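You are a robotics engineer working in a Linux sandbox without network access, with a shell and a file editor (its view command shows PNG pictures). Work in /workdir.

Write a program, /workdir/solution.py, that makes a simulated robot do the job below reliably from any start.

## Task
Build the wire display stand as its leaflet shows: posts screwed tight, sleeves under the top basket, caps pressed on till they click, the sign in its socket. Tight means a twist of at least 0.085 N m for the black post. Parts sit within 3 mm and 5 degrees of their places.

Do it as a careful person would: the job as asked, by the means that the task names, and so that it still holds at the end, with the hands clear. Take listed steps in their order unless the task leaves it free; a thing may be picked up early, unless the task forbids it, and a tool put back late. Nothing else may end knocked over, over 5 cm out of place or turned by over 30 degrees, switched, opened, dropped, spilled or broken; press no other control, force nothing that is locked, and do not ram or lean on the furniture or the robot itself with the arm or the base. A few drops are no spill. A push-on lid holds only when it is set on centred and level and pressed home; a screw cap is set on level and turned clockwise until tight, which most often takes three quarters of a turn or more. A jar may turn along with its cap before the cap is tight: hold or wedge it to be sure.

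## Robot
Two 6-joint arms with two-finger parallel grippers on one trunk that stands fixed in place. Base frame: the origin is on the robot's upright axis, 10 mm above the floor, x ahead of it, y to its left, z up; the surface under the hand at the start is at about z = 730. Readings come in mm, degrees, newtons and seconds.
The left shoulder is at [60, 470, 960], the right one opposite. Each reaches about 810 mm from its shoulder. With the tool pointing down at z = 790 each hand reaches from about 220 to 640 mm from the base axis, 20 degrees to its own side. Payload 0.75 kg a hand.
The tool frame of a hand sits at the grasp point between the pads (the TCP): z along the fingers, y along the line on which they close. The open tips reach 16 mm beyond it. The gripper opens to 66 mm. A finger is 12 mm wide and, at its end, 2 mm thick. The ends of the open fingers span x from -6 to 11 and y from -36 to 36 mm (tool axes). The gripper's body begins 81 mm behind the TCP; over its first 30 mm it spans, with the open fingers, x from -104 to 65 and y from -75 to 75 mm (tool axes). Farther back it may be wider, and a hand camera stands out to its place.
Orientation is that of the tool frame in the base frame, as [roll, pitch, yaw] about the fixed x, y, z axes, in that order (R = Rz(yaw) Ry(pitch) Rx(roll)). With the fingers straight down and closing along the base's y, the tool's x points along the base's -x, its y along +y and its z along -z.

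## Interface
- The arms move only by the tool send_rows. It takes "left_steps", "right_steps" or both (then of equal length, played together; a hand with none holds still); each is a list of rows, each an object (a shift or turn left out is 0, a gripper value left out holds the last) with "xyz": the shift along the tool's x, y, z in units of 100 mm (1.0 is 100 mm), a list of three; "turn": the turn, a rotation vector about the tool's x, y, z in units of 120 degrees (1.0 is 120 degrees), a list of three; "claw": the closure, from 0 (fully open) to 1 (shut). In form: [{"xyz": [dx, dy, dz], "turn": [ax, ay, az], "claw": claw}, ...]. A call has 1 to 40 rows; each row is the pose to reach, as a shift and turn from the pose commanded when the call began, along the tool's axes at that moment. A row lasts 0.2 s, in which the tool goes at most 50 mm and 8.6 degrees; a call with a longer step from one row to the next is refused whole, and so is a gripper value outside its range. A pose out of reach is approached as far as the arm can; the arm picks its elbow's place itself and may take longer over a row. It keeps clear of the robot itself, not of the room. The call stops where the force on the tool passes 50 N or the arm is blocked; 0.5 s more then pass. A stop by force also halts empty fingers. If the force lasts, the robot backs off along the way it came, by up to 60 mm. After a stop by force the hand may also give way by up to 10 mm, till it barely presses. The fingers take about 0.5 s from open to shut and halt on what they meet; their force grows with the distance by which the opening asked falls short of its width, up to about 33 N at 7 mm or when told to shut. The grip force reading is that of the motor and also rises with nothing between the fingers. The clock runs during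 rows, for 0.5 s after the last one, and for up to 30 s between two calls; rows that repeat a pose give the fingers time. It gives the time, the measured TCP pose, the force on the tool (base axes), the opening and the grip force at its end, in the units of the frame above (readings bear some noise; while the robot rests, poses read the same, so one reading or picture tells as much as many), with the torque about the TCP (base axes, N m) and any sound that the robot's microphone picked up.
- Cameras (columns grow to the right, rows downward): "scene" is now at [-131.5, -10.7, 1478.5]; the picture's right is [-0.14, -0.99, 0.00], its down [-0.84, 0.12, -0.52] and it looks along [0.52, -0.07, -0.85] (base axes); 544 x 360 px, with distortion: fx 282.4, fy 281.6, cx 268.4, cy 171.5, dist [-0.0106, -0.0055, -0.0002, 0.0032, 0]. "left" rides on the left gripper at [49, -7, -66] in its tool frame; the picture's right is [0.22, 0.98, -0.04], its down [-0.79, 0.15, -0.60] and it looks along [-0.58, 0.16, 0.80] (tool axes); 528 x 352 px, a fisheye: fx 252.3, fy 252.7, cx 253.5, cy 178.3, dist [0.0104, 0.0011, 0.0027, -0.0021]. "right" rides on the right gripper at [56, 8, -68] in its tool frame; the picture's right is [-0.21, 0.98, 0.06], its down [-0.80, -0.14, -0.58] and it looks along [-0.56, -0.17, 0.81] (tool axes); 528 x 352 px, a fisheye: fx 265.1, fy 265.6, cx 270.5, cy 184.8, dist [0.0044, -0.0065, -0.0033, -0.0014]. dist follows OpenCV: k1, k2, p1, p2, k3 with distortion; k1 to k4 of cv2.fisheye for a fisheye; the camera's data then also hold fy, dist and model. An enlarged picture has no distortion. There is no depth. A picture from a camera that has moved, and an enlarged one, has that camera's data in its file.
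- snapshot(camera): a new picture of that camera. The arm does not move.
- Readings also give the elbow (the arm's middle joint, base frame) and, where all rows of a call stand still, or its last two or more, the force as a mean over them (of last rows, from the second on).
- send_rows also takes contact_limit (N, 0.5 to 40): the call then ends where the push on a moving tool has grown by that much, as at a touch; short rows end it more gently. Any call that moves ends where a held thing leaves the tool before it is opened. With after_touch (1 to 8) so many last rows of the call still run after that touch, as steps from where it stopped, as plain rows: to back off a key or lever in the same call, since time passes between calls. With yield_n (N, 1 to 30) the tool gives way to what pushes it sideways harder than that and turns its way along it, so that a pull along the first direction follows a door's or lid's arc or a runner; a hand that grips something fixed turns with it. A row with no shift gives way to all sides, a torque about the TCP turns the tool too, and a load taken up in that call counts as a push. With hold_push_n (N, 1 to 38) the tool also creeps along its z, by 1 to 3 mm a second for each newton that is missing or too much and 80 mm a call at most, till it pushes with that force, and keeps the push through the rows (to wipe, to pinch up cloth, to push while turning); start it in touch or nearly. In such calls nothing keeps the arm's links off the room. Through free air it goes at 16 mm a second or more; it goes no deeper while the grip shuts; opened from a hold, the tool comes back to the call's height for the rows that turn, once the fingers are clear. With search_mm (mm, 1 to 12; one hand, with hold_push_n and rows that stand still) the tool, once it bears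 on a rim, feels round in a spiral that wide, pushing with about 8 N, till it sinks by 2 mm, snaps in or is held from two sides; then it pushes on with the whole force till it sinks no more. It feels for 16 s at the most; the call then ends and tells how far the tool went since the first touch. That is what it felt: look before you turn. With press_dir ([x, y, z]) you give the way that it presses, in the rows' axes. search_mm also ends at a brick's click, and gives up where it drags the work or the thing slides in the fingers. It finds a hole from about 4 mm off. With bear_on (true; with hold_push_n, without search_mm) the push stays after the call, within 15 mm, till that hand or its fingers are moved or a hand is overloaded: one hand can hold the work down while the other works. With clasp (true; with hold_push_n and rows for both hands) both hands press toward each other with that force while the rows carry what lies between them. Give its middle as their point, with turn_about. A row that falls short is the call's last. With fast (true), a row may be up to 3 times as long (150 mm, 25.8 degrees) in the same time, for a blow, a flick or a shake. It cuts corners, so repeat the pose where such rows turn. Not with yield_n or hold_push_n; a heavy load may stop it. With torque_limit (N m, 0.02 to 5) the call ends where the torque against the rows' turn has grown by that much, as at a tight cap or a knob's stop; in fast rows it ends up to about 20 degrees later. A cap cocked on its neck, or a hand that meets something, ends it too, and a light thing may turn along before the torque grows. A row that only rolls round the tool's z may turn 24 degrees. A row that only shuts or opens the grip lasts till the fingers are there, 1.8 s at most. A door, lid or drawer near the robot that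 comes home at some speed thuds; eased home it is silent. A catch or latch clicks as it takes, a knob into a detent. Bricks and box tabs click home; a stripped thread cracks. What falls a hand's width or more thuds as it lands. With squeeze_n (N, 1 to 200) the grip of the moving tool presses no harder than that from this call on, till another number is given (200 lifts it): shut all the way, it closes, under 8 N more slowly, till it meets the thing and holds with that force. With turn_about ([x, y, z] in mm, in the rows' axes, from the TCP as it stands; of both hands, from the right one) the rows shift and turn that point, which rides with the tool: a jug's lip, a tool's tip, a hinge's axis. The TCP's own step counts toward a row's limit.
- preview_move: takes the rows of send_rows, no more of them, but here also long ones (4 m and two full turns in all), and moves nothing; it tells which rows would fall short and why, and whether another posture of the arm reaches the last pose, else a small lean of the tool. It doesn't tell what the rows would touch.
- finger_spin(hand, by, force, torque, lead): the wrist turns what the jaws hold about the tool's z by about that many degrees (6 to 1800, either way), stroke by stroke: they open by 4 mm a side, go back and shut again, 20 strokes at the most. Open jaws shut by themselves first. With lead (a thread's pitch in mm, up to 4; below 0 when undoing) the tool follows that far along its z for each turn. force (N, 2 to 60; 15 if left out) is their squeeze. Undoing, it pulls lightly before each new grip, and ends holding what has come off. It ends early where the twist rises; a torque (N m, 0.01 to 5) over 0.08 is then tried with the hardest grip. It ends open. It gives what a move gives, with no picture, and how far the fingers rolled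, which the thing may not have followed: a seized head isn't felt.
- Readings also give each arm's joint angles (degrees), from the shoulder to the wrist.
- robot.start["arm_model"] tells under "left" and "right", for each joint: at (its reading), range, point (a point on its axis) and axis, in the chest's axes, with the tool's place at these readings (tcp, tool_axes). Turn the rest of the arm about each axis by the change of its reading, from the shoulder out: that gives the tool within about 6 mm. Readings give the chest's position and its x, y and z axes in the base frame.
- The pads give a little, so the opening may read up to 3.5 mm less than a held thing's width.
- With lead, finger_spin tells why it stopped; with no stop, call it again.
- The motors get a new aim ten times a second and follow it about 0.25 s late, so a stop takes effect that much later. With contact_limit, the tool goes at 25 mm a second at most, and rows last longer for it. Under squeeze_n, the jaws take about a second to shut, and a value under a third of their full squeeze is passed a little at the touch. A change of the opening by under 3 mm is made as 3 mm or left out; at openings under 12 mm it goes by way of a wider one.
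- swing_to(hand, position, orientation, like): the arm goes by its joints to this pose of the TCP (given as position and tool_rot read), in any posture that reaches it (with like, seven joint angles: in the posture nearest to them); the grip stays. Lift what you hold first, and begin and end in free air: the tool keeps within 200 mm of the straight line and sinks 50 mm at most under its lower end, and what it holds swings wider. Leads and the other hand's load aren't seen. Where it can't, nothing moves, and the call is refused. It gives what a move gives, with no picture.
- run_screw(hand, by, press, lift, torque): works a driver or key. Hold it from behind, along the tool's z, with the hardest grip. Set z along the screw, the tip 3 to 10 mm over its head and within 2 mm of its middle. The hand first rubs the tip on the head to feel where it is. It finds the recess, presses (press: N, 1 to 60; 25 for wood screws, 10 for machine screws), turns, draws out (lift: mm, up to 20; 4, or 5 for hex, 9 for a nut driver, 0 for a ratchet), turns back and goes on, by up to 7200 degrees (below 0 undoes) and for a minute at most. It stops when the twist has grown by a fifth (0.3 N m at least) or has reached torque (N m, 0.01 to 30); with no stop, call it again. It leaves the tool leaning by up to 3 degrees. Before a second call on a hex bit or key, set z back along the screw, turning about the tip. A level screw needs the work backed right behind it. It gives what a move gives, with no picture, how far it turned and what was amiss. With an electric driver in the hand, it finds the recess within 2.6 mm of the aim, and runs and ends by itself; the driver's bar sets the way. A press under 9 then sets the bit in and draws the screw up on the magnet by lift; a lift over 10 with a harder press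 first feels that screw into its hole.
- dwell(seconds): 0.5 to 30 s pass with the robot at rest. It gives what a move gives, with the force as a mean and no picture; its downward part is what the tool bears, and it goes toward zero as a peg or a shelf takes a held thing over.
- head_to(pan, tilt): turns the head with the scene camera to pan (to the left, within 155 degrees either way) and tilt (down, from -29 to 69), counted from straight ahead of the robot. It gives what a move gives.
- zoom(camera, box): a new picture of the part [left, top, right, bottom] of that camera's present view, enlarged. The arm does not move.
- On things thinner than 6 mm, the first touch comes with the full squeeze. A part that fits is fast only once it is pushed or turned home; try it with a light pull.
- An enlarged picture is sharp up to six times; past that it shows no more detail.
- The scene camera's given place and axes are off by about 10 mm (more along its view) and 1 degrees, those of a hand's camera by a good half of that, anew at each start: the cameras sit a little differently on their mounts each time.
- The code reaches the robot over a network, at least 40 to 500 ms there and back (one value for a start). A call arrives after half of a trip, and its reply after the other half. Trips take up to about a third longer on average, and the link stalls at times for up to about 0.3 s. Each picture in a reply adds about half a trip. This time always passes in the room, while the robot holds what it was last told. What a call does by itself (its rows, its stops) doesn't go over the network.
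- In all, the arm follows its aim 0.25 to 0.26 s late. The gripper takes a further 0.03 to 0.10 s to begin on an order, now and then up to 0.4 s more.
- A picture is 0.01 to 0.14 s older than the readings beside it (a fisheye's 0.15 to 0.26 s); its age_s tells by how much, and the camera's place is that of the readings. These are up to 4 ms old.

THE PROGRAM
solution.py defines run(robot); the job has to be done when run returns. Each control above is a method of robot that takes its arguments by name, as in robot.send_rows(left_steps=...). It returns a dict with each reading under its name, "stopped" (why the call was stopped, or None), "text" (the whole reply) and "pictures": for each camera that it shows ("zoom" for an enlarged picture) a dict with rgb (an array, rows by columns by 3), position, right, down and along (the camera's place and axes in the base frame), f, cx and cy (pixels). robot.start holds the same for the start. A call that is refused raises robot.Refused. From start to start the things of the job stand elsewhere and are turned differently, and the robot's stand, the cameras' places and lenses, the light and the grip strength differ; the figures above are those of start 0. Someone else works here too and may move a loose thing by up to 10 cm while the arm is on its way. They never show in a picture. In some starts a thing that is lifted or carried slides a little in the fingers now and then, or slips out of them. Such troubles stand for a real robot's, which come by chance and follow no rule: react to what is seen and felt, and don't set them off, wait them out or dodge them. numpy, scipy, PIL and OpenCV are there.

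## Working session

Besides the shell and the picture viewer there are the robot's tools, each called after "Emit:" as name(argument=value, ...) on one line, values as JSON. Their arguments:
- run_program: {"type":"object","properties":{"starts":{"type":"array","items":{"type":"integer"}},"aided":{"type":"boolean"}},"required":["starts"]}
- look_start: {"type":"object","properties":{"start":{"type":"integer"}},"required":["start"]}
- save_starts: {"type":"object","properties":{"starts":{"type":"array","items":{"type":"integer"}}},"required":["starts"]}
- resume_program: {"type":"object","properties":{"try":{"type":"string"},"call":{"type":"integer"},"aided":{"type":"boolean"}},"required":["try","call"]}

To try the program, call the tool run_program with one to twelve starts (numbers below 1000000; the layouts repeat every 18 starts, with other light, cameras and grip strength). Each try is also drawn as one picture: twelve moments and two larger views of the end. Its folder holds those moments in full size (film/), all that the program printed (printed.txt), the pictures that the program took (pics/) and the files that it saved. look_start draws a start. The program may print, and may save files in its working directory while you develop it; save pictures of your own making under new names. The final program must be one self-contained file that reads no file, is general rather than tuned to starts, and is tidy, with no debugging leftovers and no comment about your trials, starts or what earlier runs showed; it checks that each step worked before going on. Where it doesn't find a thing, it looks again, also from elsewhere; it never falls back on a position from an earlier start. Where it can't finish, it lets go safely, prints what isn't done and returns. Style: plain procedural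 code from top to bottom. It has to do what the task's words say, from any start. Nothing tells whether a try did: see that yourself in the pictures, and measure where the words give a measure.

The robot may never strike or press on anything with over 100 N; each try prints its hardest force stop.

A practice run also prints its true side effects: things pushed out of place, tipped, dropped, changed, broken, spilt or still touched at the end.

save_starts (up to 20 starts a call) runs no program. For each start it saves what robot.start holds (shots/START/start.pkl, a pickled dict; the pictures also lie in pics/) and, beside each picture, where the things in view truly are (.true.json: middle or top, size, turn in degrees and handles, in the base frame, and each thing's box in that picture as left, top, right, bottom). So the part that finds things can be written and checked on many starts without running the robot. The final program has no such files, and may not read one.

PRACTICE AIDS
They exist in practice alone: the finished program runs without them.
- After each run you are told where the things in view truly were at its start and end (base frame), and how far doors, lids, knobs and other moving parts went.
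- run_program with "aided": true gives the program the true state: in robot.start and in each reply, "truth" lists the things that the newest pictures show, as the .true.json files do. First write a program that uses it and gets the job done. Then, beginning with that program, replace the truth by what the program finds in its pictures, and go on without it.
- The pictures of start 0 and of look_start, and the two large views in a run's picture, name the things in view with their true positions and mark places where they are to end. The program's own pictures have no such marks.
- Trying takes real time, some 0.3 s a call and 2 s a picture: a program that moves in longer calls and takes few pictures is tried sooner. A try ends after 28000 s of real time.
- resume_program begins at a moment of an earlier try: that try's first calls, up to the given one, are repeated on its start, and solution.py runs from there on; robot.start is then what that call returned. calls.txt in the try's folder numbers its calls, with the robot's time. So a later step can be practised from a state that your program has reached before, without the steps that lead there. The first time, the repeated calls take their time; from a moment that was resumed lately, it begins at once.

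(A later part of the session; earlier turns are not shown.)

```bash
cd /workdir && cat src/plan.py
```

```text
# ---------------------------------------------------------------- planning how to take and set down things

# Each kind of thing has its own grip; "tongue" is the one for a sign that has fallen over.
OPENING = {"post": 34.0, "sleeve": 38.0, "cap": 35.0, "sign": 22.0, "tongue": 34.0, "base": 32.0, "basket": 18.0}
LIFT = {"post": 42.0, "sleeve": 26.0, "cap": 22.0, "sign": 30.0, "tongue": 30.0, "base": 34.0, "basket": 36.0}
GRASP_HEIGHT = {"post": POST_LENGTH - 13, "sleeve": 17.5, "cap": 11.0, "sign": SIGN_TOP - 13, "tongue": 10.0,
                "base": STUD_FOOT - 5.5, "basket": 21.7}
PAD_DEPTH = {"post": 6.0, "sleeve": 8.5, "cap": 10.5, "sign": 5.0, "tongue": 8.0, "base": 10.5, "basket": -1.0}
ENTRY = {"post": STUD_TOP - STUD_FOOT, "sleeve": POST_LENGTH - RING_TOP, "basket": POST_LENGTH - RING_TOP - FLANGE,
         "cap": 9.0, "sign": 17.8}
CORNER_ORDER = (0, 3, 1, 2)
LOOK_GAP = 18.0
RELAY_COST = 5.0
PASSING_COST = 3.0


def seat(job, kind, corner=0, base=None):
    """Where a part sits in the finished stand."""
    shelf = UP * (STUD_FOOT + RING_TOP + FLANGE)
    place = {"post": CORNERS[corner] + UP * STUD_FOOT, "sleeve": CORNERS[corner] + UP * (STUD_FOOT + RING_TOP),
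             "cap": CORNERS[corner] + UP * (STUD_FOOT + POST_LENGTH - ENTRY["cap"]),
             "basket": shelf, "sign": shelf + SOCKET - UP * ENTRY["sign"]}
    if kind == "sign" and job["basket"]["state"] == "fitted":
        base = job["basket"]["pose"] @ shift(-shelf * job["scale"])
    return (job["work"] if base is None else base) @ shift(place[kind] * job["scale"])


def later_obstacles(job, kind, ignore=(), corner=None):
    """What will stand in the way when a part of this kind goes on, but for the post at the given corner."""
    frames = [("base", job["work"])] + [("post", seat(job, "post", k)) for k in range(4) if k != corner and kind != "post"]
    if kind == "basket":
        frames += [("sleeve", seat(job, "sleeve", k)) for k in range(4)]
    else:
        frames.append(("basket", seat(job, "basket") if kind in ("cap", "sign") else job["work"] @ job["parking"]))
    if job["board shift"].any():
        frames.append(("sign", shift(-job["board shift"]) @ things_of(job, "sign")[0]["pose"]))
    gone = things_of(job, "base", "basket") + [thing for thing in job["things"] if kind != "post"
                                               and (thing["kind"] == "post" or thing["state"] == "fitted")]
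    return obstacles(job, gone + list(ignore)) + [one for kind, frame in frames for one in thing_prisms(job, kind, frame)]


def grip_of(thing, tool):
    return "tongue" if thing["kind"] == "sign" and abs(tool[:3, 1] @ thing["pose"][:3, 0]) > 0.7 else thing["kind"]


def pads_of(kind):
    return np.array([2.5, 0.0, PAD_DEPTH[kind]])


def holds_of(job, kind):
    """The poses that a thing may have in the tool's frame, and how awkward each is."""
    if kind in ROUND:
        ways = grid((0,), (0,), (0,), np.arange(-60, 61, 4))
    elif kind == "sign":
        ways = grid((0, -19, 19, -38, 38), (0,), (0,), np.arange(-56, 57, 4))
    elif kind == "tongue":
        ways = grid((0,), (0,), (90,), np.ravel(np.outer((-1, 1), np.arange(54, 139, 6))))
    elif kind == "base":
        ways = np.vstack([grid((x,), (y,), np.arange(0, 360, 15), np.arange(-48, 49, 6)) for x, y, _ in CORNERS])
    else:
        ways = np.vstack([grid(xs, (y,), headings, np.arange(-52, 53, 4))
                          for xs, y, headings in (((-110, 110), 0, (90, 270)), ((0,), -60, (0, 180)))])
    x, _, heading, tilt = ways.T
    tools = pose(tool_rot(heading, tilt), np.insert(ways[:, :2], 2, GRASP_HEIGHT[kind], axis=1) * job["scale"])
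    holds = shift(pads_of(kind)) @ inverse(tools)
    return holds, (kind == "sign") * (x / 25) ** 2 + (kind == "base") * np.maximum(holds[:, 0, 3] / 60 + 0.7, 0) ** 2


def twins_of(kind, step=5):
    """The turns that leave a thing as it was."""
    return pose(rot_z(np.arange(0, 360, step if kind in ROUND else 360 if kind in ("base", "basket") else 180)))


def posture_cost(q):
    """How badly a posture suits fine work: a low shoulder, a stretched elbow, a straight wrist, a rolled forearm or hand."""
    return (np.maximum(q[..., 1] - 60, 0) ** 2 / 60 + np.maximum(45 - q[..., 2], 0) ** 2 / 300
            + np.maximum(30 - np.abs(q[..., 4]), 0) ** 2 / 150 + (q[..., 3] / 55) ** 2 + (q[..., 5] / 170) ** 2)


def stance_costs(job, hand, kind, frames, holds, lift, prisms, least_gap=2.5):
    """Cost of taking or leaving a thing at these poses in these holds; infinite where the arm cannot get there and up again."""
    tools = frames @ inverse(holds)
    costs = np.full(tools.shape[:-2], np.inf)
    tilt = 180 - tilt_of(tools)
    good = length(apply(tools, -HAND_LENGTH * UP) - SHOULDER[hand]) < length(UPPER_ARM) + FOREARM
    good &= tilt < (100 if kind == "tongue" else 62)
    q = joints_for(hand, np.stack([tools[good], shift(lift * UP) @ tools[good]], 1))
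    reached = (np.ptp(q, axis=1).max(-1, initial=0) < 50) & (q[:, 0, 1] - job[hand]["errors"][1] < JOINT_HIGH[1] + 1)
    good[good], q = reached, q[reached]
    balls = arm_balls(hand, q, hand_balls(job, hand, OPENING[kind]))
    gap = ball_gaps(balls, [one for one in prisms if one[-1] > job["table"] + BOARD_TOP + 1]).min((1, 2), initial=100)
    over_table = (balls[:, 0, :, 2] - balls[:, 0, :, 3] + np.where(balls[:, 0, :, 3] < 8, 100, -2)) - job["table"]
    gap = np.minimum(gap, over_table.min(-1, initial=100)) - least_gap
    spare = SHOULDER_STRENGTH - gravity_torques(hand, q[:, 0], WEIGHT[kind], np.broadcast_to(holds, tools.shape)[good][:, :3, 3])[:, 1]
    strain = 3 * np.maximum(1 - spare, 0) ** 2
    sight = np.insert(np.linspace(job[hand]["mount"][:3, 3], pads_of(kind), 10)[1:7], 3, 7.0, axis=1)
    strain += 1.5 * (ball_gaps(placed_balls(tools[good], sight), prisms).min(-1, initial=100) < 0)
    costs[good] = np.where(gap > 0, posture_cost(q).max(-1, initial=0) + strain + 60 / (np.abs(gap) + 4) ** 2, np.inf)
    return costs + (tilt / 45) ** 2 + (tilt / 48) ** 4


def lift_of(job, kind, frames):
    """How far a thing has to go straight up from these poses to be free."""
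    height = np.min(frames[..., 2, 3]) - job["table"]
    if kind == "basket" and height > 25 and np.min(length(frames[..., :2, 3] - job["work"][:2, 3])) < 60:
        return (STUD_FOOT + POST_LENGTH) * job["scale"] + LOOK_GAP - height
    return ENTRY[kind] + LOOK_GAP if height > 45 else LIFT[kind]


def hold_costs(job, hand, kind, frames, prisms, step=5):
    """For each twin of a thing at these poses and each hold on it, the cost of taking or leaving it there."""
    holds, awkward = holds_of(job, kind)
    if kind in ROUND and np.min(frames[..., 2, 3]) > job["table"] + 45:
        awkward = np.maximum(holds[:, 0, 2] + 0.25, 0) ** 2 * 6
    twins = frames[..., None, None, :, :] @ twins_of(kind, step)[:, None]
    return stance_costs(job, hand, kind, twins, holds, lift_of(job, kind, frames), prisms) + awkward


def least_costs(job, kind, frames, prisms, step=5):
    """For each hand and each hold, the least cost of taking or leaving a thing at these poses."""
    return np.array([hold_costs(job, hand, kind, frames, prisms, step).min(-2) for hand in HANDS])


def seat_costs(job, kind, corner=None):
    return least_costs(job, kind, seat(job, kind, corner or 0), later_obstacles(job, kind, (), corner))


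def plan_passing(job, kind, giver, holds, onward, prisms):
    """For each of the giver's holds, the cost of handing the sign over in the air, and both tools' poses.

    One that is held by its tongue is offered aslant, and may then be handed back.
    """
    taker, taken, lift = OTHER[giver], holds_of(job, "sign")[0], LIFT["sign"]
    after = onward[HANDS.index(taker)]
    if kind == "tongue":
        after = np.minimum(after, [way[0] for way in plan_passing(job, "sign", taker, taken, onward, prisms)])
    x, y, z, yaw, lean = grid((270, 340, 410), (-80, 0, 80), (130, 240, 310), np.arange(0, 360, 15),
                              (-48, -30, 30, 48) if kind == "tongue" else (0,)).T
    frames = pose(rot_z(yaw) @ rot_x(lean), np.stack([x, y, z + job["table"]], -1))
    frames = frames[ball_gaps(placed_balls(frames, thing_balls(job, "sign")), prisms).min(-1) > 25]
    giving = stance_costs(job, giver, kind, frames[:, None], holds, lift, prisms, 15.0)
    frames, giving = frames[np.isfinite(giving).any(1)], giving[np.isfinite(giving).any(1)]
    givers = placed_balls(inverse(holds), hand_balls(job, giver, OPENING[kind]))[:, :, None]
    best = [(np.inf, None, None)] * len(holds)
    for hold in np.flatnonzero(np.isfinite(after))[::1 + (kind == "tongue")]:
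        for tool in twins_of("sign") @ inverse(taken[hold]):
            takers = np.vstack(placed_balls(shift(np.outer((-1, 0, 1), lift * UP)) @ tool, hand_balls(job, taker, OPENING["sign"])))
            gap = (length(givers[..., :3] - takers[:, :3]) - givers[..., 3] - takers[:, 3]).min((1, 2))
            if gap.max() > 8 and len(frames):
                costs = giving + stance_costs(job, taker, "sign", frames, inverse(tool), lift, prisms, 15.0)[:, None]
                total = np.where(gap > 8, costs.min(0) / 2 + after[hold] + PASSING_COST + 200 / gap ** 2, np.inf)
                best = [old if old[0] <= cost else (cost, frame @ inverse(given), frame @ tool)
                        for old, cost, frame, given in zip(best, total, frames[costs.argmin(0)], holds)]
    return best


def plan_fetch(job, thing, onward, prisms, may_pass=False):
    """The cheapest way to get a thing in hand, given the onward cost of each hand and hold."""
    kind, plans = "tongue" if is_fallen_sign(thing) else thing["kind"], []
    holds = holds_of(job, kind)[0]
    first = [hold_costs(job, hand, kind, thing["pose"], prisms) for hand in HANDS]
    for passing in range(1 + may_pass):
        for side, hand in enumerate(HANDS):
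            costs = first[side] + (np.inf if kind == "tongue" else onward[side])
            if passing and first[side].min() + 2 * PASSING_COST + onward.min() < min(plan["cost"] for plan in plans):
                some = np.isfinite(first[side].min(0))
                costs[:, some] = first[side][:, some] + [way[0] for way in plan_passing(job, kind, hand, holds[some], onward, prisms)]
            twin, hold = np.unravel_index(np.argmin(costs + variety(job, costs.shape)), costs.shape)
            plans.append({"cost": costs.min(), "hand": hand, "hold": (side, hold),
                          "tool": thing["pose"] @ twins_of(kind)[twin] @ inverse(holds[hold])})
    return min(plans, key=lambda plan: plan["cost"])


def off_board(job, points):
    """How far points lie outside the outline of the board."""
    return (np.abs(apply(inverse(job["board"]["pose"]), points)[..., :2]) - job["board"]["boxes"][0][1]).max(-1)


def table_spots(job, kind, places, prisms):
    """Poses (from x, y, yaw) in which a thing stands firm on the table, or a small one on the board, and the room round each."""
    frames = pose(rot_z(places[:, 2]), np.insert(places[:, :2], 2, job["table"], axis=1))
    if kind in ROUND:
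        outside = off_board(job, frames[:, :3, 3])
        frames = (shift(np.outer(outside < 0, BOARD_TOP * UP)) @ frames)[(outside > 17) | (outside < -14)]
        prisms = [one for one in prisms if one[-1] > job["table"] + BOARD_TOP + 1]
    feet = apply(inverse(job["corner"]) @ frames, CORNERS * job["scale"] * (kind not in ROUND))
    room = ball_gaps(placed_balls(frames, thing_balls(job, kind)), [one for one in prisms if one[-1] > job["table"] + 1])
    return frames, np.minimum(room.min(-1), feet[..., :2].min((1, 2)) - 6)


def plan_relay(job, thing, onward, reserved=()):
    """The cheapest way to bring a small part to a spot on the table from where it can go on, at worst by way of another."""
    kind, onward = thing["kind"], np.minimum(onward, 3 * RELAY_COST)
    now, later = obstacles(job, [thing]), later_obstacles(job, kind, [thing])
    first = least_costs(job, kind, thing["pose"], now)
    spots, room = table_spots(job, kind, grid(np.arange(290, 700, 14), np.arange(-400, 460, 14), (0,)), now + later + list(reserved))
    spots, costs = spots[room > 8], 250 / room[room > 8] ** 2
    crowded = np.maximum(40 - ball_gaps(np.insert(spots[:, :3, 3] + 130 * UP, 3, 60, axis=1), now + later), 0) / 30
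    far = np.array([np.maximum(length(spots[:, :2, 3] - SHOULDER[hand][:2]) - 580, 0) ** 2 / 9000 for hand in HANDS])
    rough = costs + crowded + sum((far + np.minimum(leg.min(1), 50)[:, None]).min(0) for leg in (first, onward))
    order = np.argsort(rough - 0.5 * np.random.default_rng(0).gumbel(size=len(rough)))
    best = {"cost": np.inf}
    for some in np.array_split(order[:120], 4):
        if len(some) and best["cost"] > RELAY_COST + first.min():
            leaving = least_costs(job, kind, spots[some], later, 20) + onward[:, None]
            total = least_costs(job, kind, spots[some], now, 20) + (costs[some] + leaving.min((0, 2)))[:, None]
            plan = plan_fetch(job, thing, total.min(1), now)
            best = min(best, dict(plan, spot=spots[some[total.argmin(1)[plan["hold"]]]]), key=lambda plan: plan["cost"])
    return best


def plan_parking(job):
    """The cheapest way to lay the basket across the base, such that it can later be lifted out and set on the posts."""
    basket = job["basket"]
    turn, y = grid((-90, 90), (0, -10, -20)).T
    parkings = pose(rot_z(turn), np.outer(y, [0, 1, 0]) + UP * (SHELF_HEIGHT + 23.5) * job["scale"])
    now, spots = obstacles(job, [basket]), job["base"]["pose"] @ parkings
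    leaving = least_costs(job, "basket", job["work"] @ parkings, later_obstacles(job, "basket")) + seat_costs(job, "basket")[:, None]
    total = least_costs(job, "basket", spots, now) + leaving.min((0, 2))[:, None]
    plan = plan_fetch(job, basket, total.min(1), now)
    return dict(plan, spot=spots[total.argmin(1)[plan["hold"]]])


def tugged(job, frames, corners, ways):
    """The poses that the base passes when a corner is drawn along a way: it turns such that its feet slide least."""
    feet, turns, path = CORNERS * job["scale"], np.linspace(-0.6, 0.6, 61), [frames]
    step = ways / 12
    for _ in range(12):
        hitch = (path[-1] @ shift(feet[corners]))[:, :3, 3]
        swirl = np.radians(np.cross(UP, apply(path[-1], feet) - hitch[:, None]))
        turn = turns[length(unit(step)[:, None] + turns[:, None, None, None] * swirl).sum(-1).argmin(0)]
        path.append(pose(rot_z(turn * length(step)), hitch + step) @ shift(-hitch) @ path[-1])
    return np.stack(path, 1)


def off_work_place(job, frames):
    return length(apply(frames, CORNERS) - apply(job["work"], CORNERS)).max(-1)


def base_walks(job, prisms, first_costs):
    """Ways to walk the base to its work place, corner by corner, the best first: cost, corners, and the poses of each go."""
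    feet = CORNERS * job["scale"]
    balls = np.vstack([thing_balls(job, "base"), placed_balls(job["parking"], thing_balls(job, "basket"))])
    balls, prisms = balls[length(balls[:, :2]) > 90], [one for one in prisms if one[-1] > job["table"] + 1]
    walks, whole = [(0.0, [], [job["base"]["pose"][None]])], []
    for go in range(6):
        which, corner, share, aside = grid(range(len(walks)), range(4), (0.25, 0.4, 0.55, 0.7, 0.85, 1.0), (-24, -12, 0, 12, 24)).T
        which, corner = which.astype(int), corner.astype(int)
        starts = np.array([walk[2][-1][-1] for walk in walks])[which]
        hitch = (starts @ shift(feet[corner]))[:, :3, 3]
        ways = (rot_z(aside) @ (apply(job["work"], feet)[corner] - hitch)[..., None])[..., 0] * share[:, None] * [1, 1, 0]
        paths = tugged(job, starts, corner, ways)
        room = np.minimum(ball_gaps(placed_balls(paths[:, ::2], balls), prisms).min(-1),
                          (apply(inverse(job["corner"]) @ paths[:, ::2], feet)[..., 0].min(-1) - 3) / 1.3)
        room = np.maximum(room[:, 1:] + np.maximum(5 - room[:, :1], 0), 1e-3).min(1)
        reach = np.min([length(hitch[:, :2] - SHOULDER[hand][:2]) for hand in HANDS], axis=0)
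        costs = (np.array([walk[0] for walk in walks])[which] + 1 + 0.6 * bool(go) + ((3 + length(ways) / 12) / room) ** 2
                 + (wrap(yaw_of(paths[:, -1]) - yaw_of(starts)) / 40) ** 2
                 + (np.maximum(reach - 560, 0) ** 2 / 3000 if go else first_costs[corner]))
        missing = off_work_place(job, paths[:, -1])
        order = np.argsort(costs + np.sqrt(missing) / 3)
        order = order[np.sort(np.unique(((which * 4 + corner) * 100 + share * 20)[order], return_index=True)[1])]
        longer = [(costs[k], walks[which[k]][1] + [corner[k]], walks[which[k]][2] + [paths[k]]) for k in order[:24]]
        whole += [(cost + (missing[k] / 5) ** 2, corners, goes[1:]) for (cost, corners, goes), k in zip(longer, order)]
        walks = [walk for walk in longer if walk[0] + 1 < min(one[0] for one in whole)][:16]
        if not walks:
            break
    return sorted(whole, key=lambda walk: walk[0])


def plan_slide(job, prisms):
    """The next go of the base's walk, with the basket on it: the hand, its hold and the path; and the poses of the whole walk."""
    start = job["base"]["pose"]
    holds, awkward = holds_of(job, "base")
    first = least_costs(job, "base", start, prisms + thing_prisms(job, "basket", start @ job["parking"])).reshape(2, 4, -1)
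    plans = []
    for cost, corners, goes in base_walks(job, prisms, first.min((0, 2)) / 2)[:12]:
        for hand, costs in zip(HANDS, first[:, corners[0]]):
            some = corners[0] * len(costs) + np.argsort(costs)[:80]
            later = [stance_costs(job, hand, "base", frame, holds[some], LIFT["base"], prisms + thing_prisms(job, "basket", frame @ job["parking"]))
                     for frame in goes[0][3::3]]
            along = inverse(start @ inverse(holds[some]))[:, 1, :3] @ unit(pose_gap(goes[0][-1], start, CORNERS[corners[0]])[:3])
            total = cost + (np.sort(costs)[:80] + np.max(later, axis=0) + awkward[some]) / 2 - 0.5 * along ** 2
            hold = holds[some[np.argmin(total + variety(job, len(total)))]]
            plans.append({"cost": total.min(), "hand": hand, "tool": start @ inverse(hold), "path": goes[0], "walk": np.vstack(goes)})
    plan = min(plans, key=lambda plan: plan["cost"])
    return plan if plan["cost"] < 80 else dict(plan, cost=np.inf)


def upright_over(hand, frames):
    """The tool's pose with the fingers pointing down the z axis of these frames, at their origin."""
    return frames @ pose(tool_rot(bearing(hand, frames[..., :3, 3]) - yaw_of(frames), 0.0))


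def upright_costs(job, base):
    """For each hand and each corner, the cost of standing upright over the post."""
    tops = np.stack([seat(job, "cap", corner, base) @ shift(28 * UP) for corner in range(4)])
    return np.nan_to_num([posture_cost(joints_for(hand, upright_over(hand, tops))) for hand in HANDS], nan=np.inf)


def choose_work_place(job, least_room):
    """Settle on the pose for the base at which all the parts are best put on. Tells whether there is one."""
    sign = things_of(job, "sign")[0]
    fixed = obstacles(job, things_of(job, "base", "basket", "sleeve", "cap"))
    frames, room = table_spots(job, "base", grid(np.arange(330, 520, 6), np.arange(-280, 260, 6), np.arange(-115, -64, 5)), fixed)
    frames, room = frames[room > least_room], room[room > least_room]
    costs = upright_costs(job, frames).min(0).sum(0) + ((yaw_of(frames) + 90) / 25) ** 2 + 150 / room ** 2
    from_left = length(apply(frames, CORNERS * job["scale"])[..., :2] - SHOULDER["left"][:2])
    costs += np.sum(np.maximum(from_left - 640, 0) ** 2, axis=1) / 5000 + (frames[:, 1, 3] / 110) ** 2
    for part in things_of(job, "sleeve", "cap"):
        costs += 0.4 * np.all(np.abs(apply(inverse(frames), part["pose"][:3, 3])[:, :2]) < [135, 85], axis=1)
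    choices = [(np.inf, None, None)]
    while costs.min(initial=np.inf) + 9 < min(choice[0] for choice in choices) and len(choices) < 30:
        job["work"], cost = frames[costs.argmin()], costs.min()
        costs[length(apply(frames, CORNERS) - apply(job["work"], CORNERS)).max(-1) < 16] = np.inf
        onward = seat_costs(job, "sign")
        cost += min(plan_fetch(job, sign, onward, later_obstacles(job, "sign", job["things"]))["cost"], onward.min() + 10 * PASSING_COST)
        if cost + 9 < min(choice[0] for choice in choices):
            parking = plan_parking(job)
            job["parking"] = inverse(job["base"]["pose"]) @ parking["spot"]
            choices.append((cost + parking["cost"] / 4 + plan_slide(job, fixed)["cost"], job["work"], job["parking"]))
    cost, job["work"], job["parking"] = min(choices, key=lambda choice: choice[0])
    return cost < np.inf


def pairings(job, kind):
    """Share out the loose parts of a kind among the free corners: part, corner, and the cost of carrying it straight there."""
    parts, taken = in_state(things_of(job, kind), "loose"), [part["corner"] for part in in_state(things_of(job, kind), "fitted")]
    corners = [corner for corner in CORNER_ORDER if corner not in taken]
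    if len(parts) < len(corners):
        raise Trouble("a %s is missing" % kind)
    first = [least_costs(job, kind, part["pose"], later_obstacles(job, kind, [part])) for part in parts]
    onward = [seat_costs(job, kind, corner) for corner in corners]
    costs = np.reshape([np.min(one + other) for one in first for other in onward], (len(parts), len(corners)))
    return [(parts[i], corners[j], costs[i, j]) for i, j in zip(*linear_sum_assignment(np.minimum(costs, 2 * RELAY_COST)))]
```

```bash
cd /workdir && sed -n 1,330p src/skills.py
```

```text
# ---------------------------------------------------------------- measuring things close to the hands

def set_pose(job, thing, frame):
    """Note a thing's new pose; the parts that are on the base go along with it."""
    if thing is job["base"]:
        for part in job["things"]:
            if part["state"] in ("parked", "placed", "seated", "fitted") and part is not thing:
                part["pose"] = frame @ inverse(thing["pose"]) @ part["pose"]
        if thing["state"] == "fitted":
            job["work"] = frame
    thing["pose"] = frame


def unsettle(thing, degrees, millimetres, about=None):
    """Allow for a thing having turned and shifted a little, in its own axes or in the given ones."""
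    thing["doubt"] = thing["doubt"] + doubt_of(degrees, millimetres, np.eye(4) if about is None else inverse(about) @ thing["pose"])


def is_good(fit):
    return fit["share"] > 0.42 and fit["count"] > 20


def fits_of(job, pics, thing):
    """Fit a thing to each picture. If one of them shows it badly, see whether it has slipped or been pushed."""
    tries, may_slide = [], thing["state"] == "held" and thing["kind"] == "post"
    if thing["state"] == "held":
        about = thing["pose"] @ inverse(thing["held"])
        sway, give = {"basket": (0.7, 4.0), "sign": (0.1, 0.3)}.get(thing["kind"], (0.7, 1.2))
        levels = ((sway, 0.7, sway), 0.6), ((give, 5, give), (3, 0.7, 3)), ((give, 14, give), (8, 0.7, 8))
    else:
        about, levels = pics[0]["tool"], ((0.08, 0.5), (0.8, 2.5))
    for (degrees, millimetres), handicap, enough in zip(levels, (0.0, 0.12, 0.13 if may_slide else 0.24), (0.75, 0.72 if may_slide else 0.55, 0.0)):
        unsettle(thing, degrees, millimetres, about)
        if tries and thing["kind"] in WANTED and thing["state"] != "held":
            unsettle(thing, 8.0 if thing["kind"] in ("sleeve", "cap") else 2.0, 1.0)
        fits = [measure(job, pic, thing, thing["doubt"] + (j > 0) * doubt_of(0.25, 1.2, inverse(pic["pose"]) @ thing["pose"]))
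                for j, pic in enumerate(pics)]
        known = ([fit["pose"] for fit in fits if fit["sure"] and is_good(fit)] + [thing["pose"]])[0]
        for fit in fits:
            fit["share"] *= fit["sure"] or abs(pose_gap(fit["pose"], known, SIGN_TOP * UP)[:3] @ known[:3, 2]) < 8
        tries.append((sum(fit["share"] for fit in fits) - handicap, fits, thing["doubt"]))
        if all(fit["share"] > enough or not fit["count"] for fit in fits) and any(map(is_good, fits)):
            break
    _, fits, thing["doubt"] = max(tries, key=lambda one: one[0])
    return fits


def observe(job, pics, things):
    """Fit things to pictures; all cameras but the first may be a little off. Tells which things were seen."""
    cameras = [np.linalg.inv(doubt_of(0.25, 1.2)) * (1 if j else 1e4) for j in range(len(pics))]
    fits = [fits_of(job, pics, thing) for thing in things]
    normal = block_diag(*[np.linalg.inv(thing["doubt"]) for thing in things], *cameras)
    pull, seen = np.zeros(len(normal)), np.zeros(len(things), bool)
    for j, pic in enumerate(pics):
        for i, thing in enumerate(things):
            frame, fit = inverse(pic["pose"]) @ thing["pose"], fits[i][j]
            change = inverse(thing["pose"]) @ fit["pose"]
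            note(job, "  fit", pic["n"], thing["kind"], fit["share"], int(fit["count"]), vector_of(change[:3, :3]), change[:3, 3])  #dev
            if is_good(fit):
                slopes = np.zeros((6, len(normal)))
                slopes[:, 6 * i:][:, :6], slopes[:, 6 * (len(things) + j):][:, :6] = np.eye(6), -motion_in(frame)
                depth = np.append(ORIGIN, inverse(frame)[:3, 3]) * (0.015 if thing["kind"] in ("sleeve", "cap") else 0.004)
                told = np.linalg.inv(4 * np.linalg.inv(fit["told"] + 1e-4 * np.eye(6)) + doubt_of(0.03, 0.1) + np.outer(depth, depth))
                normal += slopes.T @ told @ slopes
                error = np.append(vector_of(change[:3, :3]), change[:3, 3])
                pull += slopes.T @ told @ error
                seen[i] |= fit["sure"]
    doubt = np.linalg.inv(normal)
    frames = [thing["pose"] @ pose(rot_of(step[:3]), step[3:]) for thing, step in zip(things, (doubt @ pull).reshape(-1, 6))]
    for thing, frame in zip(things, frames):
        set_pose(job, thing, frame)
    for i, thing in enumerate(things):
        thing.update(pose=frames[i] if seen[i] else thing["pose"], doubt=doubt[6 * i:, 6 * i:][:6, :6])
        for hand in HANDS:
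            if job[hand]["load"] is thing:
                thing["held"] = inverse(true_tool(job, hand)) @ thing["pose"]
    return seen


def carried(job, hand):
    """What a hand holds, with its pose brought up to date."""
    thing = job[hand]["load"]
    if thing:
        thing["pose"] = true_tool(job, hand) @ thing["held"]
    return thing


def look(job, hands, things, points):
    """Measure things in new pictures, enlarged round the given points; one that is missed may have moved with the others."""
    pics = [take_picture(job, hand, points) for hand in hands]
    for hand in HANDS:
        carried(job, hand)
    seen = observe(job, pics, things)
    return observe(job, pics, things) if seen.any() and not seen.all() else seen


def close_distances(points):
    return np.array([130, 170, 220, 300]) + length(np.ptp(points, axis=0)) / 3


def inspect(job, hand, things, cameras):
    """Measure some things from a place that is not yet in the list of cameras. Tells whether all were seen."""
    points = np.vstack([outer_points(job, thing) for thing in things])
    set_grip(job, hand, FULL_OPENING)
    cameras.append(face(job, hand, points.mean(0), close_distances(points), cameras, things))
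    return look(job, [hand], things, points).all()


def locate(job, hand, part):
    """Measure a loose part from two sides; the sign may have slid along its slot."""
    cameras = []
    unsettle(part, 2.5, (20 if part["kind"] == "sign" else 3, 3, 1))
    if not sum(inspect(job, hand, [part], cameras) for _ in range(2)):
        raise Trouble("the %s is not where it was" % part["kind"])


def around(frame, *half):
    return apply(frame, grid(*[(-size, size) for size in half]))


# ---------------------------------------------------------------- taking things and setting them down

THICKNESS = {"post": 15.9, "sleeve": 21.2, "cap": 21.6, "sign": 4.0, "tongue": 20.0, "base": 15.6, "basket": 3.6}


def is_gripping(job, hand, kind):
    return job[hand]["width"] > max(THICKNESS[kind] * job["scale"] - 4, 2.4 if kind == "basket" else 1.0)


def check_grip(job, hand):
    kind = job[hand]["load"]["kind"]
    if not is_gripping(job, hand, kind):
        raise Trouble("the %s has slipped from the %s hand" % (kind, hand))


def slide_to(job, hand, tool, step=5.0):
    if not glide(job, hand, tool, step):
        raise Trouble("the %s hand was stopped" % hand)


def leaned(hand, tool, degrees):
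    """The tool's pose with the fingers turned outward, which lets the arm reach farther."""
    outward = rot_z(bearing(hand, tool[:3, 3]))
    return pose(outward @ rot_y(-degrees) @ outward.T @ tool[:3, :3], tool[:3, 3])


def pose_above(job, hand, tool, least):
    """The tool's pose lifted as far as is easy, and about by the given height at least; it leans if the arm is too short."""
    lean, extra = grid((0, 6, 12, 18, 26), (30, 20, 10, 0, -5, -10)).T
    tools = shift(np.outer(least + extra, UP)) @ leaned(hand, tool, lean)
    q = joints_for(hand, tools)
    if np.isnan(q).all():
        raise Trouble("the %s hand cannot reach far enough" % hand)
    easy = (q[:, 2] > 30) & (free_room(job, hand, q, hand_balls(job, hand), obstacles(job)) > 6)
    return tools[np.argmax((easy | (extra <= 0)) & ~np.isnan(q[:, 0]))]


def come_above(job, hand, tool, least):
    travel(job, hand, joints_for(hand, pose_above(job, hand, tool, least)))


def rise(job, hand, least):
    """Lift a hand straight up from its work, leaning it a little if it must."""
    tool = true_tool(job, hand)
    try:
        goal = pose_above(job, hand, tool, least)
    except Trouble:
        goal = shift(least * UP) @ tool
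    slide_to(job, hand, goal, 6.0)


def is_screened(job, hand, thing, tool):
    """Whether the sign hides a thing from the camera of a hand that is about to come down on it."""
    camera = apply(shift(LIFT[thing["kind"]] * UP) @ tool @ job[hand]["mount"], ORIGIN)
    sight = np.insert(np.linspace(camera, outer_points(job, thing).mean(0), 20), 3, np.linspace(2, 10, 20), axis=1)
    return thing["kind"] in ROUND and ball_gaps(sight, thing_prisms(job, "sign", things_of(job, "sign")[0]["pose"])).min() < 0


def close_in(job, hand, thing, tool, lift, up=UP):
    """Bring open fingers down round a thing, looking on the way. Returns the tool's pose, fitted to the thing."""
    kind, planned = grip_of(thing, tool), thing["pose"]
    pads = pads_of(kind)
    spot = apply(inverse(planned) @ tool, pads)
    any_turn_fits = kind in ROUND and abs(planned[2, 2]) > 0.7
    in_sight = kind != "sign" and not is_screened(job, hand, thing, tool)
    come_above(job, hand, shift(lift * (up - UP)) @ tool, lift)
    for height in (0.9 * LIFT[kind], 0.0):
        if not look(job, [hand], [thing], outer_points(job, thing))[0] and not height and in_sight:
            raise Trouble("the %s is not where it was" % thing["kind"])
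        turn = rot_z(0.0 if any_turn_fits else pose_gap(thing["pose"], planned)[5])
        goal = pose(turn @ tool[:3, :3], apply(thing["pose"], spot)) @ shift(-pads)
        tips = apply(goal, grid((-3, 8), np.array([-0.5, 0.5]) * OPENING[kind], (16,)))
        floor = job["table"] + BOARD_TOP * (off_board(job, tips) < -3) + (-2.5 if kind == "tongue" else 0.5)
        goal[2, 3] += max(np.max(floor - tips[:, 2]), 0) * (not any_turn_fits)
        if height:
            slide_to(job, hand, shift(height * up) @ goal)
    settle(job, hand, shift(0.85 * LIFT[kind] * up) @ goal, pads, 2.0, 5.0)
    slide_to(job, hand, goal, 4.0)
    gap = settle(job, hand, goal, pads, 1.2, 6.0 if kind == "tongue" else 1.5)
    note(job, "close in", kind, gap)  #dev
    if length(gap * [1, 1, {"base": 0.7, "post": 0.7, "tongue": 0.4}.get(kind, 1)]) > 3.5:
        raise Trouble("the %s hand does not get round the %s" % (hand, kind))
    return goal


def grip(job, hand, thing, goal):
    """Shut the fingers on a thing, and note how it should now lie between them."""
    kind = grip_of(thing, goal)
    pads = pads_of(kind)
    off = (apply(inverse(true_tool(job, hand)) @ goal, pads) - pads) * [1, 0, 1]
    if set_grip(job, hand, 0.0) > THICKNESS[kind] * job["scale"] + 3 or not is_gripping(job, hand, kind):
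        raise Trouble("the %s hand does not get hold of the %s (%.1f mm)" % (hand, kind, job[hand]["width"]))
    held = shift(off - pads) @ inverse(goal) @ thing["pose"]
    axis = held[:3, {"tongue": 0, "sign": 1}.get(kind, 2)]
    squared = rot_of(np.degrees(np.cross(axis, unit(axis * ([0, 1, 0] if thing["kind"] == "sign" else [1, kind not in ROUND, 1])))))
    thing.update(state="held", held=pose(squared, pads) @ held)
    thing["doubt"] = doubt_of((1.0, 2.0, 1.0), (1.2, 0.7, 1.2), shift(-pads) @ thing["held"])
    thing["as gripped"] = {key: thing[key] for key in ("held", "doubt")}
    job[hand]["load"] = thing
    note(job, "grip", hand, kind, job[hand]["width"], off)  #dev


def take_hold(job, hand, thing, tool):
    job["at hand"] = thing
    thing.update(home=thing["pose"], corner=None)
    park(job, OTHER[hand])
    if is_screened(job, hand, thing, tool):
        locate(job, hand, thing)
        tool = shift(pose_gap(thing["pose"], thing["home"])[:3]) @ tool
        note(job, "screened", pose_gap(thing["pose"], thing["home"]))  #dev
    set_grip(job, hand, OPENING[grip_of(thing, tool)])
    unsettle(thing, (2.5, 2.5, 1.5) if thing["kind"] in WANTED else (0.5, 0.5, 1.0), (3, 3, 1.5))
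    grip(job, hand, thing, close_in(job, hand, thing, tool, lift_of(job, thing["kind"], thing["pose"])))


def take(job, hand, thing, tool):
    """Grip a thing and lift it. The sign is leant toward the board's middle as it comes, else the board may hang on its tongue."""
    lift = lift_of(job, thing["kind"], thing["pose"])
    take_hold(job, hand, thing, tool)
    if thing["kind"] == "sign" and off_board(job, thing["pose"][:3, 3]) < 0 and tilt_of(thing["pose"]) < 15:
        frame = carried(job, hand)["pose"] @ shift(10 * UP)
        side = np.sign(apply(inverse(frame), job["board"]["pose"][:3, 3])[1])
        leant = pose(rot_z(yaw_of(frame)) @ rot_x(-4 * side), frame[:3, 3] + 4 * UP)
        slide_to(job, hand, leant @ inverse(frame) @ true_tool(job, hand), 1.5)
    rise(job, hand, lift)
    check_grip(job, hand)


def let_go(job, hand, state):
    thing = job[hand]["load"]
    set_pose(job, thing, true_tool(job, hand) @ thing["held"])
    thing["state"] = state
    job[hand]["load"] = None
    set_grip(job, hand, OPENING[grip_of(thing, true_tool(job, hand))])


def pass_on(job, giver):
    """Hand the sign to the other hand."""
    taker, sign = OTHER[giver], carried(job, giver)
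    kind = grip_of(sign, true_tool(job, giver))
    if kind == "tongue":
        unsettle(sign, (3, 0, 3), 0.0)
        look(job, [giver], [sign], outer_points(job, sign))
    cost, giving, taking = plan_passing(job, kind, giver, sign["held"][None], seat_costs(job, "sign"), obstacles(job))[0]
    note(job, "pass", kind, cost)  #dev
    if cost == np.inf:
        raise Trouble("the sign cannot be handed over")
    taken = inverse(taking) @ giving @ sign["held"]
    park(job, taker)
    travel(job, giver, joints_for(giver, giving))
    settle(job, giver, giving, within=2.0, height=2.0)
    check_grip(job, giver)
    unsettle(carried(job, giver), 2.5, 2.0, giving)
    if kind == "tongue":
        inspect(job, taker, [sign], [])
    set_grip(job, taker, OPENING["sign"])
    goal = close_in(job, taker, sign, sign["pose"] @ inverse(taken), LIFT["sign"], sign["pose"][:3, 2])
    grip(job, taker, sign, goal)
    job[giver]["load"] = None
    set_grip(job, giver, OPENING[kind])
    tool = true_tool(job, giver)
    slide_to(job, giver, shift(LIFT[kind] * (-tool[:3, 2] if kind == "tongue" else UP)) @ tool)
    check_grip(job, taker)


def leaving_costs(job, hand, frames, lift, prisms):
    """The twins of these poses, and the cost of leaving the load at each as the hand holds it."""
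    thing = job[hand]["load"]
    twins = (frames[..., None, :, :] @ twins_of(thing["kind"])).reshape(-1, 4, 4)
    return twins, stance_costs(job, hand, thing["kind"], twins, thing["held"], lift - 8, prisms, -3.0)


def stance_for(job, hand, frames, lift, prisms):
    """The twin of these poses in which the hand can best leave its load."""
    twins, costs = leaving_costs(job, hand, frames, lift, prisms)
    if costs.min(initial=np.inf) == np.inf:
        raise Trouble("the %s hand cannot set the %s down as it holds it" % (hand, job[hand]["load"]["kind"]))
    return twins[np.argmin(costs + variety(job, len(costs)))]


def put(job, hand, spots):
    """Set the load down, the basket on the base and any other on the table, and see where it stands."""
    thing, base = job[hand]["load"], job["base"]
    kind = thing["kind"]
    park(job, OTHER[hand])
    look(job, [hand], [thing], outer_points(job, carried(job, hand)))
    place = inverse(base["pose"]) @ stance_for(job, hand, spots, LIFT[kind], obstacles(job))
    come_above(job, hand, base["pose"] @ place @ inverse(thing["held"]), LIFT[kind])
    check_grip(job, hand)
    things = [thing] + [base] * (kind == "basket")
    unsettle(base, (0.2, 0.2, 0.7), (2, 2, 1))
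    if not look(job, [hand], things, outer_points(job, carried(job, hand)))[1:].all() and not job["attempt"]:
        raise Trouble("the base is not where it was")
    spot = base["pose"] @ place
    tool = spot @ inverse(thing["held"])
    slide_to(job, hand, shift(16 * UP) @ tool)
    settle(job, hand, shift(15 * UP) @ tool, within=2.0, height=4.0, tries=4)
    glide(job, hand, shift(-1.5 * UP) @ tool, 2.5, learn=False)
    let_go(job, hand, "parked" if kind == "basket" else "loose")
    thing.update(pose=spot, doubt=doubt_of((1.0, 1.0, 2.0), (3, 3, 1.5)))
    rise(job, hand, LIFT[kind])
    if not look(job, [hand], [thing], outer_points(job, thing))[0] and kind != "sign":
        raise Trouble("the %s does not stand where it was put" % kind)


def empty_hands(job):
    """Put down what a hand still holds."""
    for hand in HANDS:
```

```bash
cd /workdir && cat src/start.py src/devlog.py exp/main.py; cat exp/x.py; cat src/shapes.py
```

```text
# ---------------------------------------------------------------- the whole job

ATTEMPTS = 6
STEPS = [("find how the arms and cameras stand", calibrate, ()), ("find the parts", survey, ()),
         ("check the parts", check_parts, ()), ("choose the work place", make_room, ()), ("lay the basket aside", park_basket, ()),
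         ("free the parts behind the sign", uncover_parts, ()), ("bring the base to the work place", slide_base, ()),
         ("lay out the small parts", lay_out_parts, ())]
STEPS += [("fit %s %d" % (kind, count + 1) if kind in ROUND else "fit the " + kind, fit_part, (kind, corner))
          for kind in ("post", "sleeve", "basket", "cap", "sign") for count, corner in enumerate(CORNER_ORDER[:WANTED.get(kind, 1)])]


def new_job(robot):
    """All that is known of the arms and the things. A thing is lost, loose, held, parked, placed, seated or fitted."""
    kinds = ["base", "basket"] + [kind for kind, count in WANTED.items() for _ in range(count)]
    things = [{"kind": kind, "pose": np.eye(4), "doubt": doubt_of(0.3, 1.0), "corner": None,
               "state": "lost" if kind in WANTED else "loose"} for kind in kinds]
    job = {"robot": robot, "things": things, "base": things[0], "basket": things[1], "at hand": things[0], "fixtures": [],
           "views": [], "surveyed": False, "begun": False, "corner": shift([290.0, -200.0, 0.0]),
           "board shift": ORIGIN, "attempt": 0, "chance": np.random.default_rng(4), "unsure": []}
    for hand in HANDS:
        job[hand] = {"way": np.zeros(6), "sag": np.zeros(6), "friction": np.zeros(6), "load": None, "asked": FULL_OPENING}
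    note_readings(job, robot.start)
    for hand in HANDS:
        pic = robot.start["pictures"][hand]
        axes = Rotation.from_matrix(np.array([pic["right"], pic["down"], pic["along"]]).T).as_matrix()
        job[hand].update(lens=pic, told_mount=inverse(job[hand]["read"]) @ pose(axes, pic["position"]), aim=job[hand]["q"])
    unknowns = np.zeros(len(FIRST_DOUBT))
    unknowns[[FIRST_UNKNOWN["scale"], FIRST_UNKNOWN["table"]]] = 0.96, 738.0
    use_unknowns(job, unknowns)
    return job


def succeeds(job, action, *details):
    """Do something, and say what went wrong if it cannot be done."""
    try:
        action(job, *details)
        return True
    except (Trouble, job["robot"].Refused, ValueError) as trouble:
        print("Setback: %s." % trouble)
        trace(job)  #dev
        return False


def carry_out(job, steps):
    """Take the steps in turn, each again after a setback. Returns those that are left undone."""
    for number, (text, step, details) in enumerate(steps):
        for attempt in range(ATTEMPTS):
            job["attempt"] = attempt
            if (not attempt or succeeds(job, recover)) and succeeds(job, step, *details):
                mark(job, NAMES[[one[0] for one in STEPS].index(text)])  #dev
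                break
        else:
            succeeds(job, draw_back)
            succeeds(job, empty_hands)
            return steps[number:]
    return []


def run(robot):
    job = new_job(robot)
    undone = carry_out(job, STEPS)
    for _ in range(3):
        if succeeds(job, draw_back):
            break
    for doubt in job["unsure"]:
        print("Not sure: %s." % doubt)
    print("Not done: %s." % "; ".join(text for text, _, _ in undone) if undone else "The stand is built.")

# ---- development only ----
import pickle, time, traceback, zlib, base64
np.set_printoptions(suppress=True, precision=2, linewidth=200, legacy='1.25')
class Logged:
    def __init__(s, robot):
        s.r = robot; s.start = robot.start; s.Refused = robot.Refused; s.n = 0
        s.log = [(0, 'start', {}, s.strip(robot.start))]; s.truth = robot.start.get('truth')
    def strip(s, r):
        o = {k: v for k, v in r.items() if k != 'pictures'}
        o['pictures'] = {c: {k: v for k, v in p.items() if k != 'rgb'} for c, p in r.get('pictures', {}).items()}
        return o
    def __getattr__(s, name):
        def f(**kw):
            s.n += 1
            try:
                r = getattr(s.r, name)(**kw)
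            except s.Refused as e:
                s.log.append((s.n, name, kw, {'refused': str(e)})); NOTES.append('%d refused %s' % (s.n, str(e)[:150])); raise
            s.log.append((s.n, name, kw, s.strip(r)))
            if r.get('truth'): s.truth = r['truth']
            for k, v in r.items():
                if 'out of reach' in k or 'sound' in k or 'hear' in k: NOTES.append('%d %s: %s' % (s.n, k[:80], str(v)[:80]))
            return r
        return f
EXTRA = {'pics': {}, 'marks': {}}; NOTES = []
def note(job, *what):
    NOTES.append('%d ' % job['robot'].n + ' '.join('%.2f' % w if isinstance(w, (float, np.floating)) else str(w) for w in what))
def slim(p): return {k: v for k, v in p.items() if k not in ('rgb', 'tints', 'hidden')}
_take = take_picture
def take_picture(job, *a, **k):
    p = _take(job, *a, **k); p['dbg'] = []; EXTRA['pics'][p['n']] = slim(p); return p
def frozen(job):
    j = {k: v for k, v in job.items() if k not in ('robot', 'views')}
    for h in HANDS: j[h] = dict(j[h], lens=dict(slim(j[h]['lens']), shape=j[h]['lens']['rgb'].shape))
    return zlib.compress(pickle.dumps(j))
def thaw(robot, blob):
    job = pickle.loads(zlib.decompress(blob)); job.update(robot=robot, views=[])
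    for h in HANDS: job[h]['lens']['rgb'] = np.zeros(job[h]['lens']['shape'], np.uint8)
    return job
def mark(job, name):
    EXTRA['marks'][name] = (job['robot'].n, frozen(job)); note(job, 'MARK', name)
_inner_run = run
def run(robot):
    L = Logged(robot)
    t0 = time.time(); c0 = time.process_time()
    try:
        _inner_run(L)
    except Exception:
        NOTES.append(" > ".join(f.name + ":" + str(f.lineno) for f in traceback.extract_tb(__import__("sys").exc_info()[2])[2:]) + " " + traceback.format_exc().splitlines()[-1]); print(traceback.format_exc().splitlines()[-1])
    finally:
        pickle.dump(L.log, open('log.pkl', 'wb'))
        pickle.dump(EXTRA, open('extra.pkl', 'wb'))
        open('notes.txt', 'w').write('\n'.join(NOTES) + '\n')
        print('real %.0f s, cpu %.0f s' % (time.time() - t0, time.process_time() - c0))


NAMES = ["cal", "survey", "check", "place", "park", "uncover", "base", "layout"] + ["%s%d" % d for _, _, d in STEPS[8:]]
def trace(job):
    import sys
    note(job, "TROUBLE", " > ".join(f.name for f in traceback.extract_tb(sys.exc_info()[2])[1:]), traceback.format_exc().splitlines()[-1][:200])
    job["troubles"] = job.get("troubles", 0) + 1
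    if job["troubles"] > 7: raise RuntimeError("too many troubles")
def leaflet(job):
    target = np.array([770.0, job["base"]["pose"][1, 3], job["table"] + 150]); park(job, "right")
    q, cams = viewpoints(job, "left", target, (330, 380, 430), (-30, 0, 30))
    travel(job, "left", q[np.argmin(unit(cams - target)[:, 0] + length(cams - target) / 2000)])
    note(job, "leaflet", take_picture(job, "left", around(shift(target), 10, 230, 140))["n"])
def run(robot):
    first = 0
    if RESUME:
        key = min(RESUME, key=lambda k: abs(k[0] - robot.start["t"]) + np.abs(np.array(k[1:]) - (list(robot.start["left_position"]) + list(robot.start["right_position"]))).sum())
        name, blob = RESUME[key]
        job = thaw(robot, base64.b64decode(blob)); note_readings(job, robot.start); job["troubles"] = 0
        first = NAMES.index(name.split("-")[-1]) + ("-" not in name)
    else:
        job = new_job(robot)
        if carry_out(job, STEPS[:2]): return
        first = 2
    if LAST == 'x': return experiment(job)
    undone = carry_out(job, STEPS[first:NAMES.index(LAST) + 1])
    succeeds(job, draw_back)
    print("undone: " + undone[0][0] if undone else "DONE", job["unsure"])


def experiment(job):
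    global seat_costs
    sign = things_of(job, "sign")[0]
    spots = pose(rot_z(np.arange(-100.0, -60, 10)) @ rot_x(-96.0), [600, -200, job["table"] + 10])
    spot = stance_for(job, "right", spots, 30.0, obstacles(job))
    tool = spot @ inverse(sign["held"])
    come_above(job, "right", tool, 30.0)
    slide_to(job, "right", tool, 3.0)
    let_go(job, "right", "loose")
    rise(job, "right", 40.0)
    sign["state"] = "lost"
    plain = seat_costs
    seat_costs = lambda *a: plain(*a) + np.array([[np.inf], [0]])
    job["attempt"] = 1
    recover(job)
    print(carry_out(job, STEPS[-1:]))
    draw_back(job)


# ---------------------------------------------------------------- the kit's shapes, at full size

WANTED = {"sign": 1, "post": 4, "sleeve": 4, "cap": 4}
ROUND = ("post", "sleeve", "cap")
CORNERS = np.array([[110.0, 60.0, 0.0], [-110.0, 60.0, 0.0], [-110.0, -60.0, 0.0], [110.0, -60.0, 0.0]])
SHELF_HEIGHT = 17.7
WIRE_PITCH = 18.5
STUD_FOOT = 58.0
STUD_TOP = 67.0
POST_LENGTH = 150.0
RING_TOP = 98.0
FLANGE = 3.1
SLEEVE_TOP = 26.0
CAP_TOP = 16.0
TONGUE = 10.0
PLATE_FOOT = 26.0
BAND_FOOT = 57.6
SIGN_TOP = 76.0
SOCKET = np.array([0.0, 67.6, 23.6])


def rod(start, end, radius, end_radius=None):
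    return [*start, *end, radius, radius if end_radius is None else end_radius]


def lathe(profile, places=(ORIGIN,)):
    """Upright rods from (bottom, top, bottom radius, top radius) rows."""
    return [rod((x, y, z0), (x, y, z1), r0, r1) for x, y, _ in places for z0, z1, r0, r1 in profile]


def wire_shelf(z):
    rods = [rod((x, -60, z + 4.3), (x, 60, z + 4.3), 1.2) for x in WIRE_PITCH * np.arange(-4, 5)]
    heights = (z + 1.95, z + 21.7)
    xs, ys = np.linspace(-96.6, 96.6, 9), np.linspace(-46.6, 46.6, 5)
    for s in (1, -1):
        for h in heights:
            rods += [rod((-97, 60 * s, h), (97, 60 * s, h), 1.8), rod((110 * s, -47, h), (110 * s, 47, h), 1.8)]
        rods.append(rod((-110, 30 * s, z + 1.8), (110, 30 * s, z + 1.8), 1.8))
        rods += [rod((xs[k], 60 * s, heights[k % 2]), (xs[k + 1], 60 * s, heights[1 - k % 2]), 1.3) for k in range(8)]
        rods += [rod((110 * s, ys[k], heights[k % 2]), (110 * s, ys[k + 1], heights[1 - k % 2]), 1.3) for k in range(4)]
    return rods


SHAPES = {
    "base": lathe([(0, 4.4, 11, 11), (4.4, 16.8, 7.6, 7.6), (16.8, 41.6, 13.4, 13.4), (41.6, STUD_FOOT, 7.8, 7.8)], CORNERS)
    + wire_shelf(SHELF_HEIGHT),
    "basket": lathe([(0, 24.1, 14, 14)], CORNERS) + wire_shelf(0.0),
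    "post": lathe([(0, RING_TOP - 1.4, 7.94, 7.94), (RING_TOP - 1.4, RING_TOP, 10.18, 10.18),
                   (RING_TOP, POST_LENGTH - 0.9, 7.94, 7.94), (POST_LENGTH - 0.9, POST_LENGTH, 7.94, 6.94)]),
    "sleeve": lathe([(0, FLANGE, 13.9, 13.9), (FLANGE, SLEEVE_TOP, 11, 10.14)]),
    "cap": lathe([(0, 12.9, 10.8, 10.8), (12.9, CAP_TOP, 10.8, 8)]),
}


def circle(radius, z):
    return rot_z(np.arange(0, 361, 15.0)) @ [radius, 0, z]


def box_edges(low, high):
    """The twelve edges of a box, each with the ways that the faces on both sides of it look."""
    middle, half = np.add(low, high) / 2, np.subtract(high, low) / 2
    return [(middle + half * (one * first + other * second + np.outer((-1, 1), along)), one * first, other * second)
            for along, first, second in (np.roll(np.eye(3), k, axis=0) for k in range(3)) for one, other in grid((-1, 1), (-1, 1))]


PLATE = box_edges((-50, -1.9, PLATE_FOOT), (50, 1.9, SIGN_TOP))
BAND = [(grid((-49.6, 49.6), (2 * side,), (BAND_FOOT, SIGN_TOP - 0.4))[[0, 1, 3, 2, 0]], [0, side, 0], ORIGIN) for side in (1, -1)]

# Lines of points that show where just one of the two faces beside them looks toward the camera.
LINES = {"post": [(circle(6.94, POST_LENGTH), UP, ORIGIN)],
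         "sleeve": [(circle(8.42, SLEEVE_TOP), UP, ORIGIN), (circle(8.42, 0), -UP, ORIGIN)],
         "cap": [(circle(8, CAP_TOP), UP, ORIGIN), (circle(8.2, 0), -UP, ORIGIN)],
         "plate": [(line, *np.multiply(faces, [1, line[:, 2].max() < SIGN_TOP, 1])) for line, *faces in PLATE],
         "ridge": [(grid((-50, 50), (-2.7, 2.7), (SIGN_TOP,)), UP, ORIGIN)],
         "sign": PLATE + BAND + box_edges((-TONGUE, -1.9, 0), (TONGUE, 1.9, PLATE_FOOT))}
# Points that are red, and the way that their face looks.
PAINT = {"cap": [(circle(5, 16), UP)],
         "sign": [(grid(np.linspace(-47, 47, 20), (2 * side,), (59.3, 73.7)), [0, side, 0]) for side in (1, -1)]}


def rods_of(job, kind):
    return np.array(SHAPES.get(kind, [])).reshape(-1, 8) * job["scale"]


def shape_of(job, kind):
    return rods_of(job, kind), [(line * job["scale"], np.array(faces)) for line, *faces in LINES.get(kind, [])]


def things_of(job, *kinds):
    return [thing for thing in job["things"] if thing["kind"] in kinds]


def in_state(things, *states):
    return [thing for thing in things if thing["state"] in states]


def is_fallen_sign(thing):
    return thing["kind"] == "sign" and bool(abs(thing["pose"][2, 1]) > 0.7)


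def points_along(rods, spacing):
    """Points on the rods' axes, with the radius there and the length that each stands for."""
    points = []
    for one in rods:
        span = length(one[3:6] - one[:3])
        count = int(np.ceil(span / spacing))
        points += [[*(one[:3] + t * (one[3:6] - one[:3])), one[6], span / count] for t in (np.arange(count) + 0.5) / count]
    return np.array(points)


def outer_points(job, thing):
    """The corners of a box round a thing."""
    balls = thing_balls(job, thing["kind"])
    return apply(thing["pose"], grid(*zip((balls[:, :3] - balls[:, 3:]).min(0), (balls[:, :3] + balls[:, 3:]).max(0))))
```

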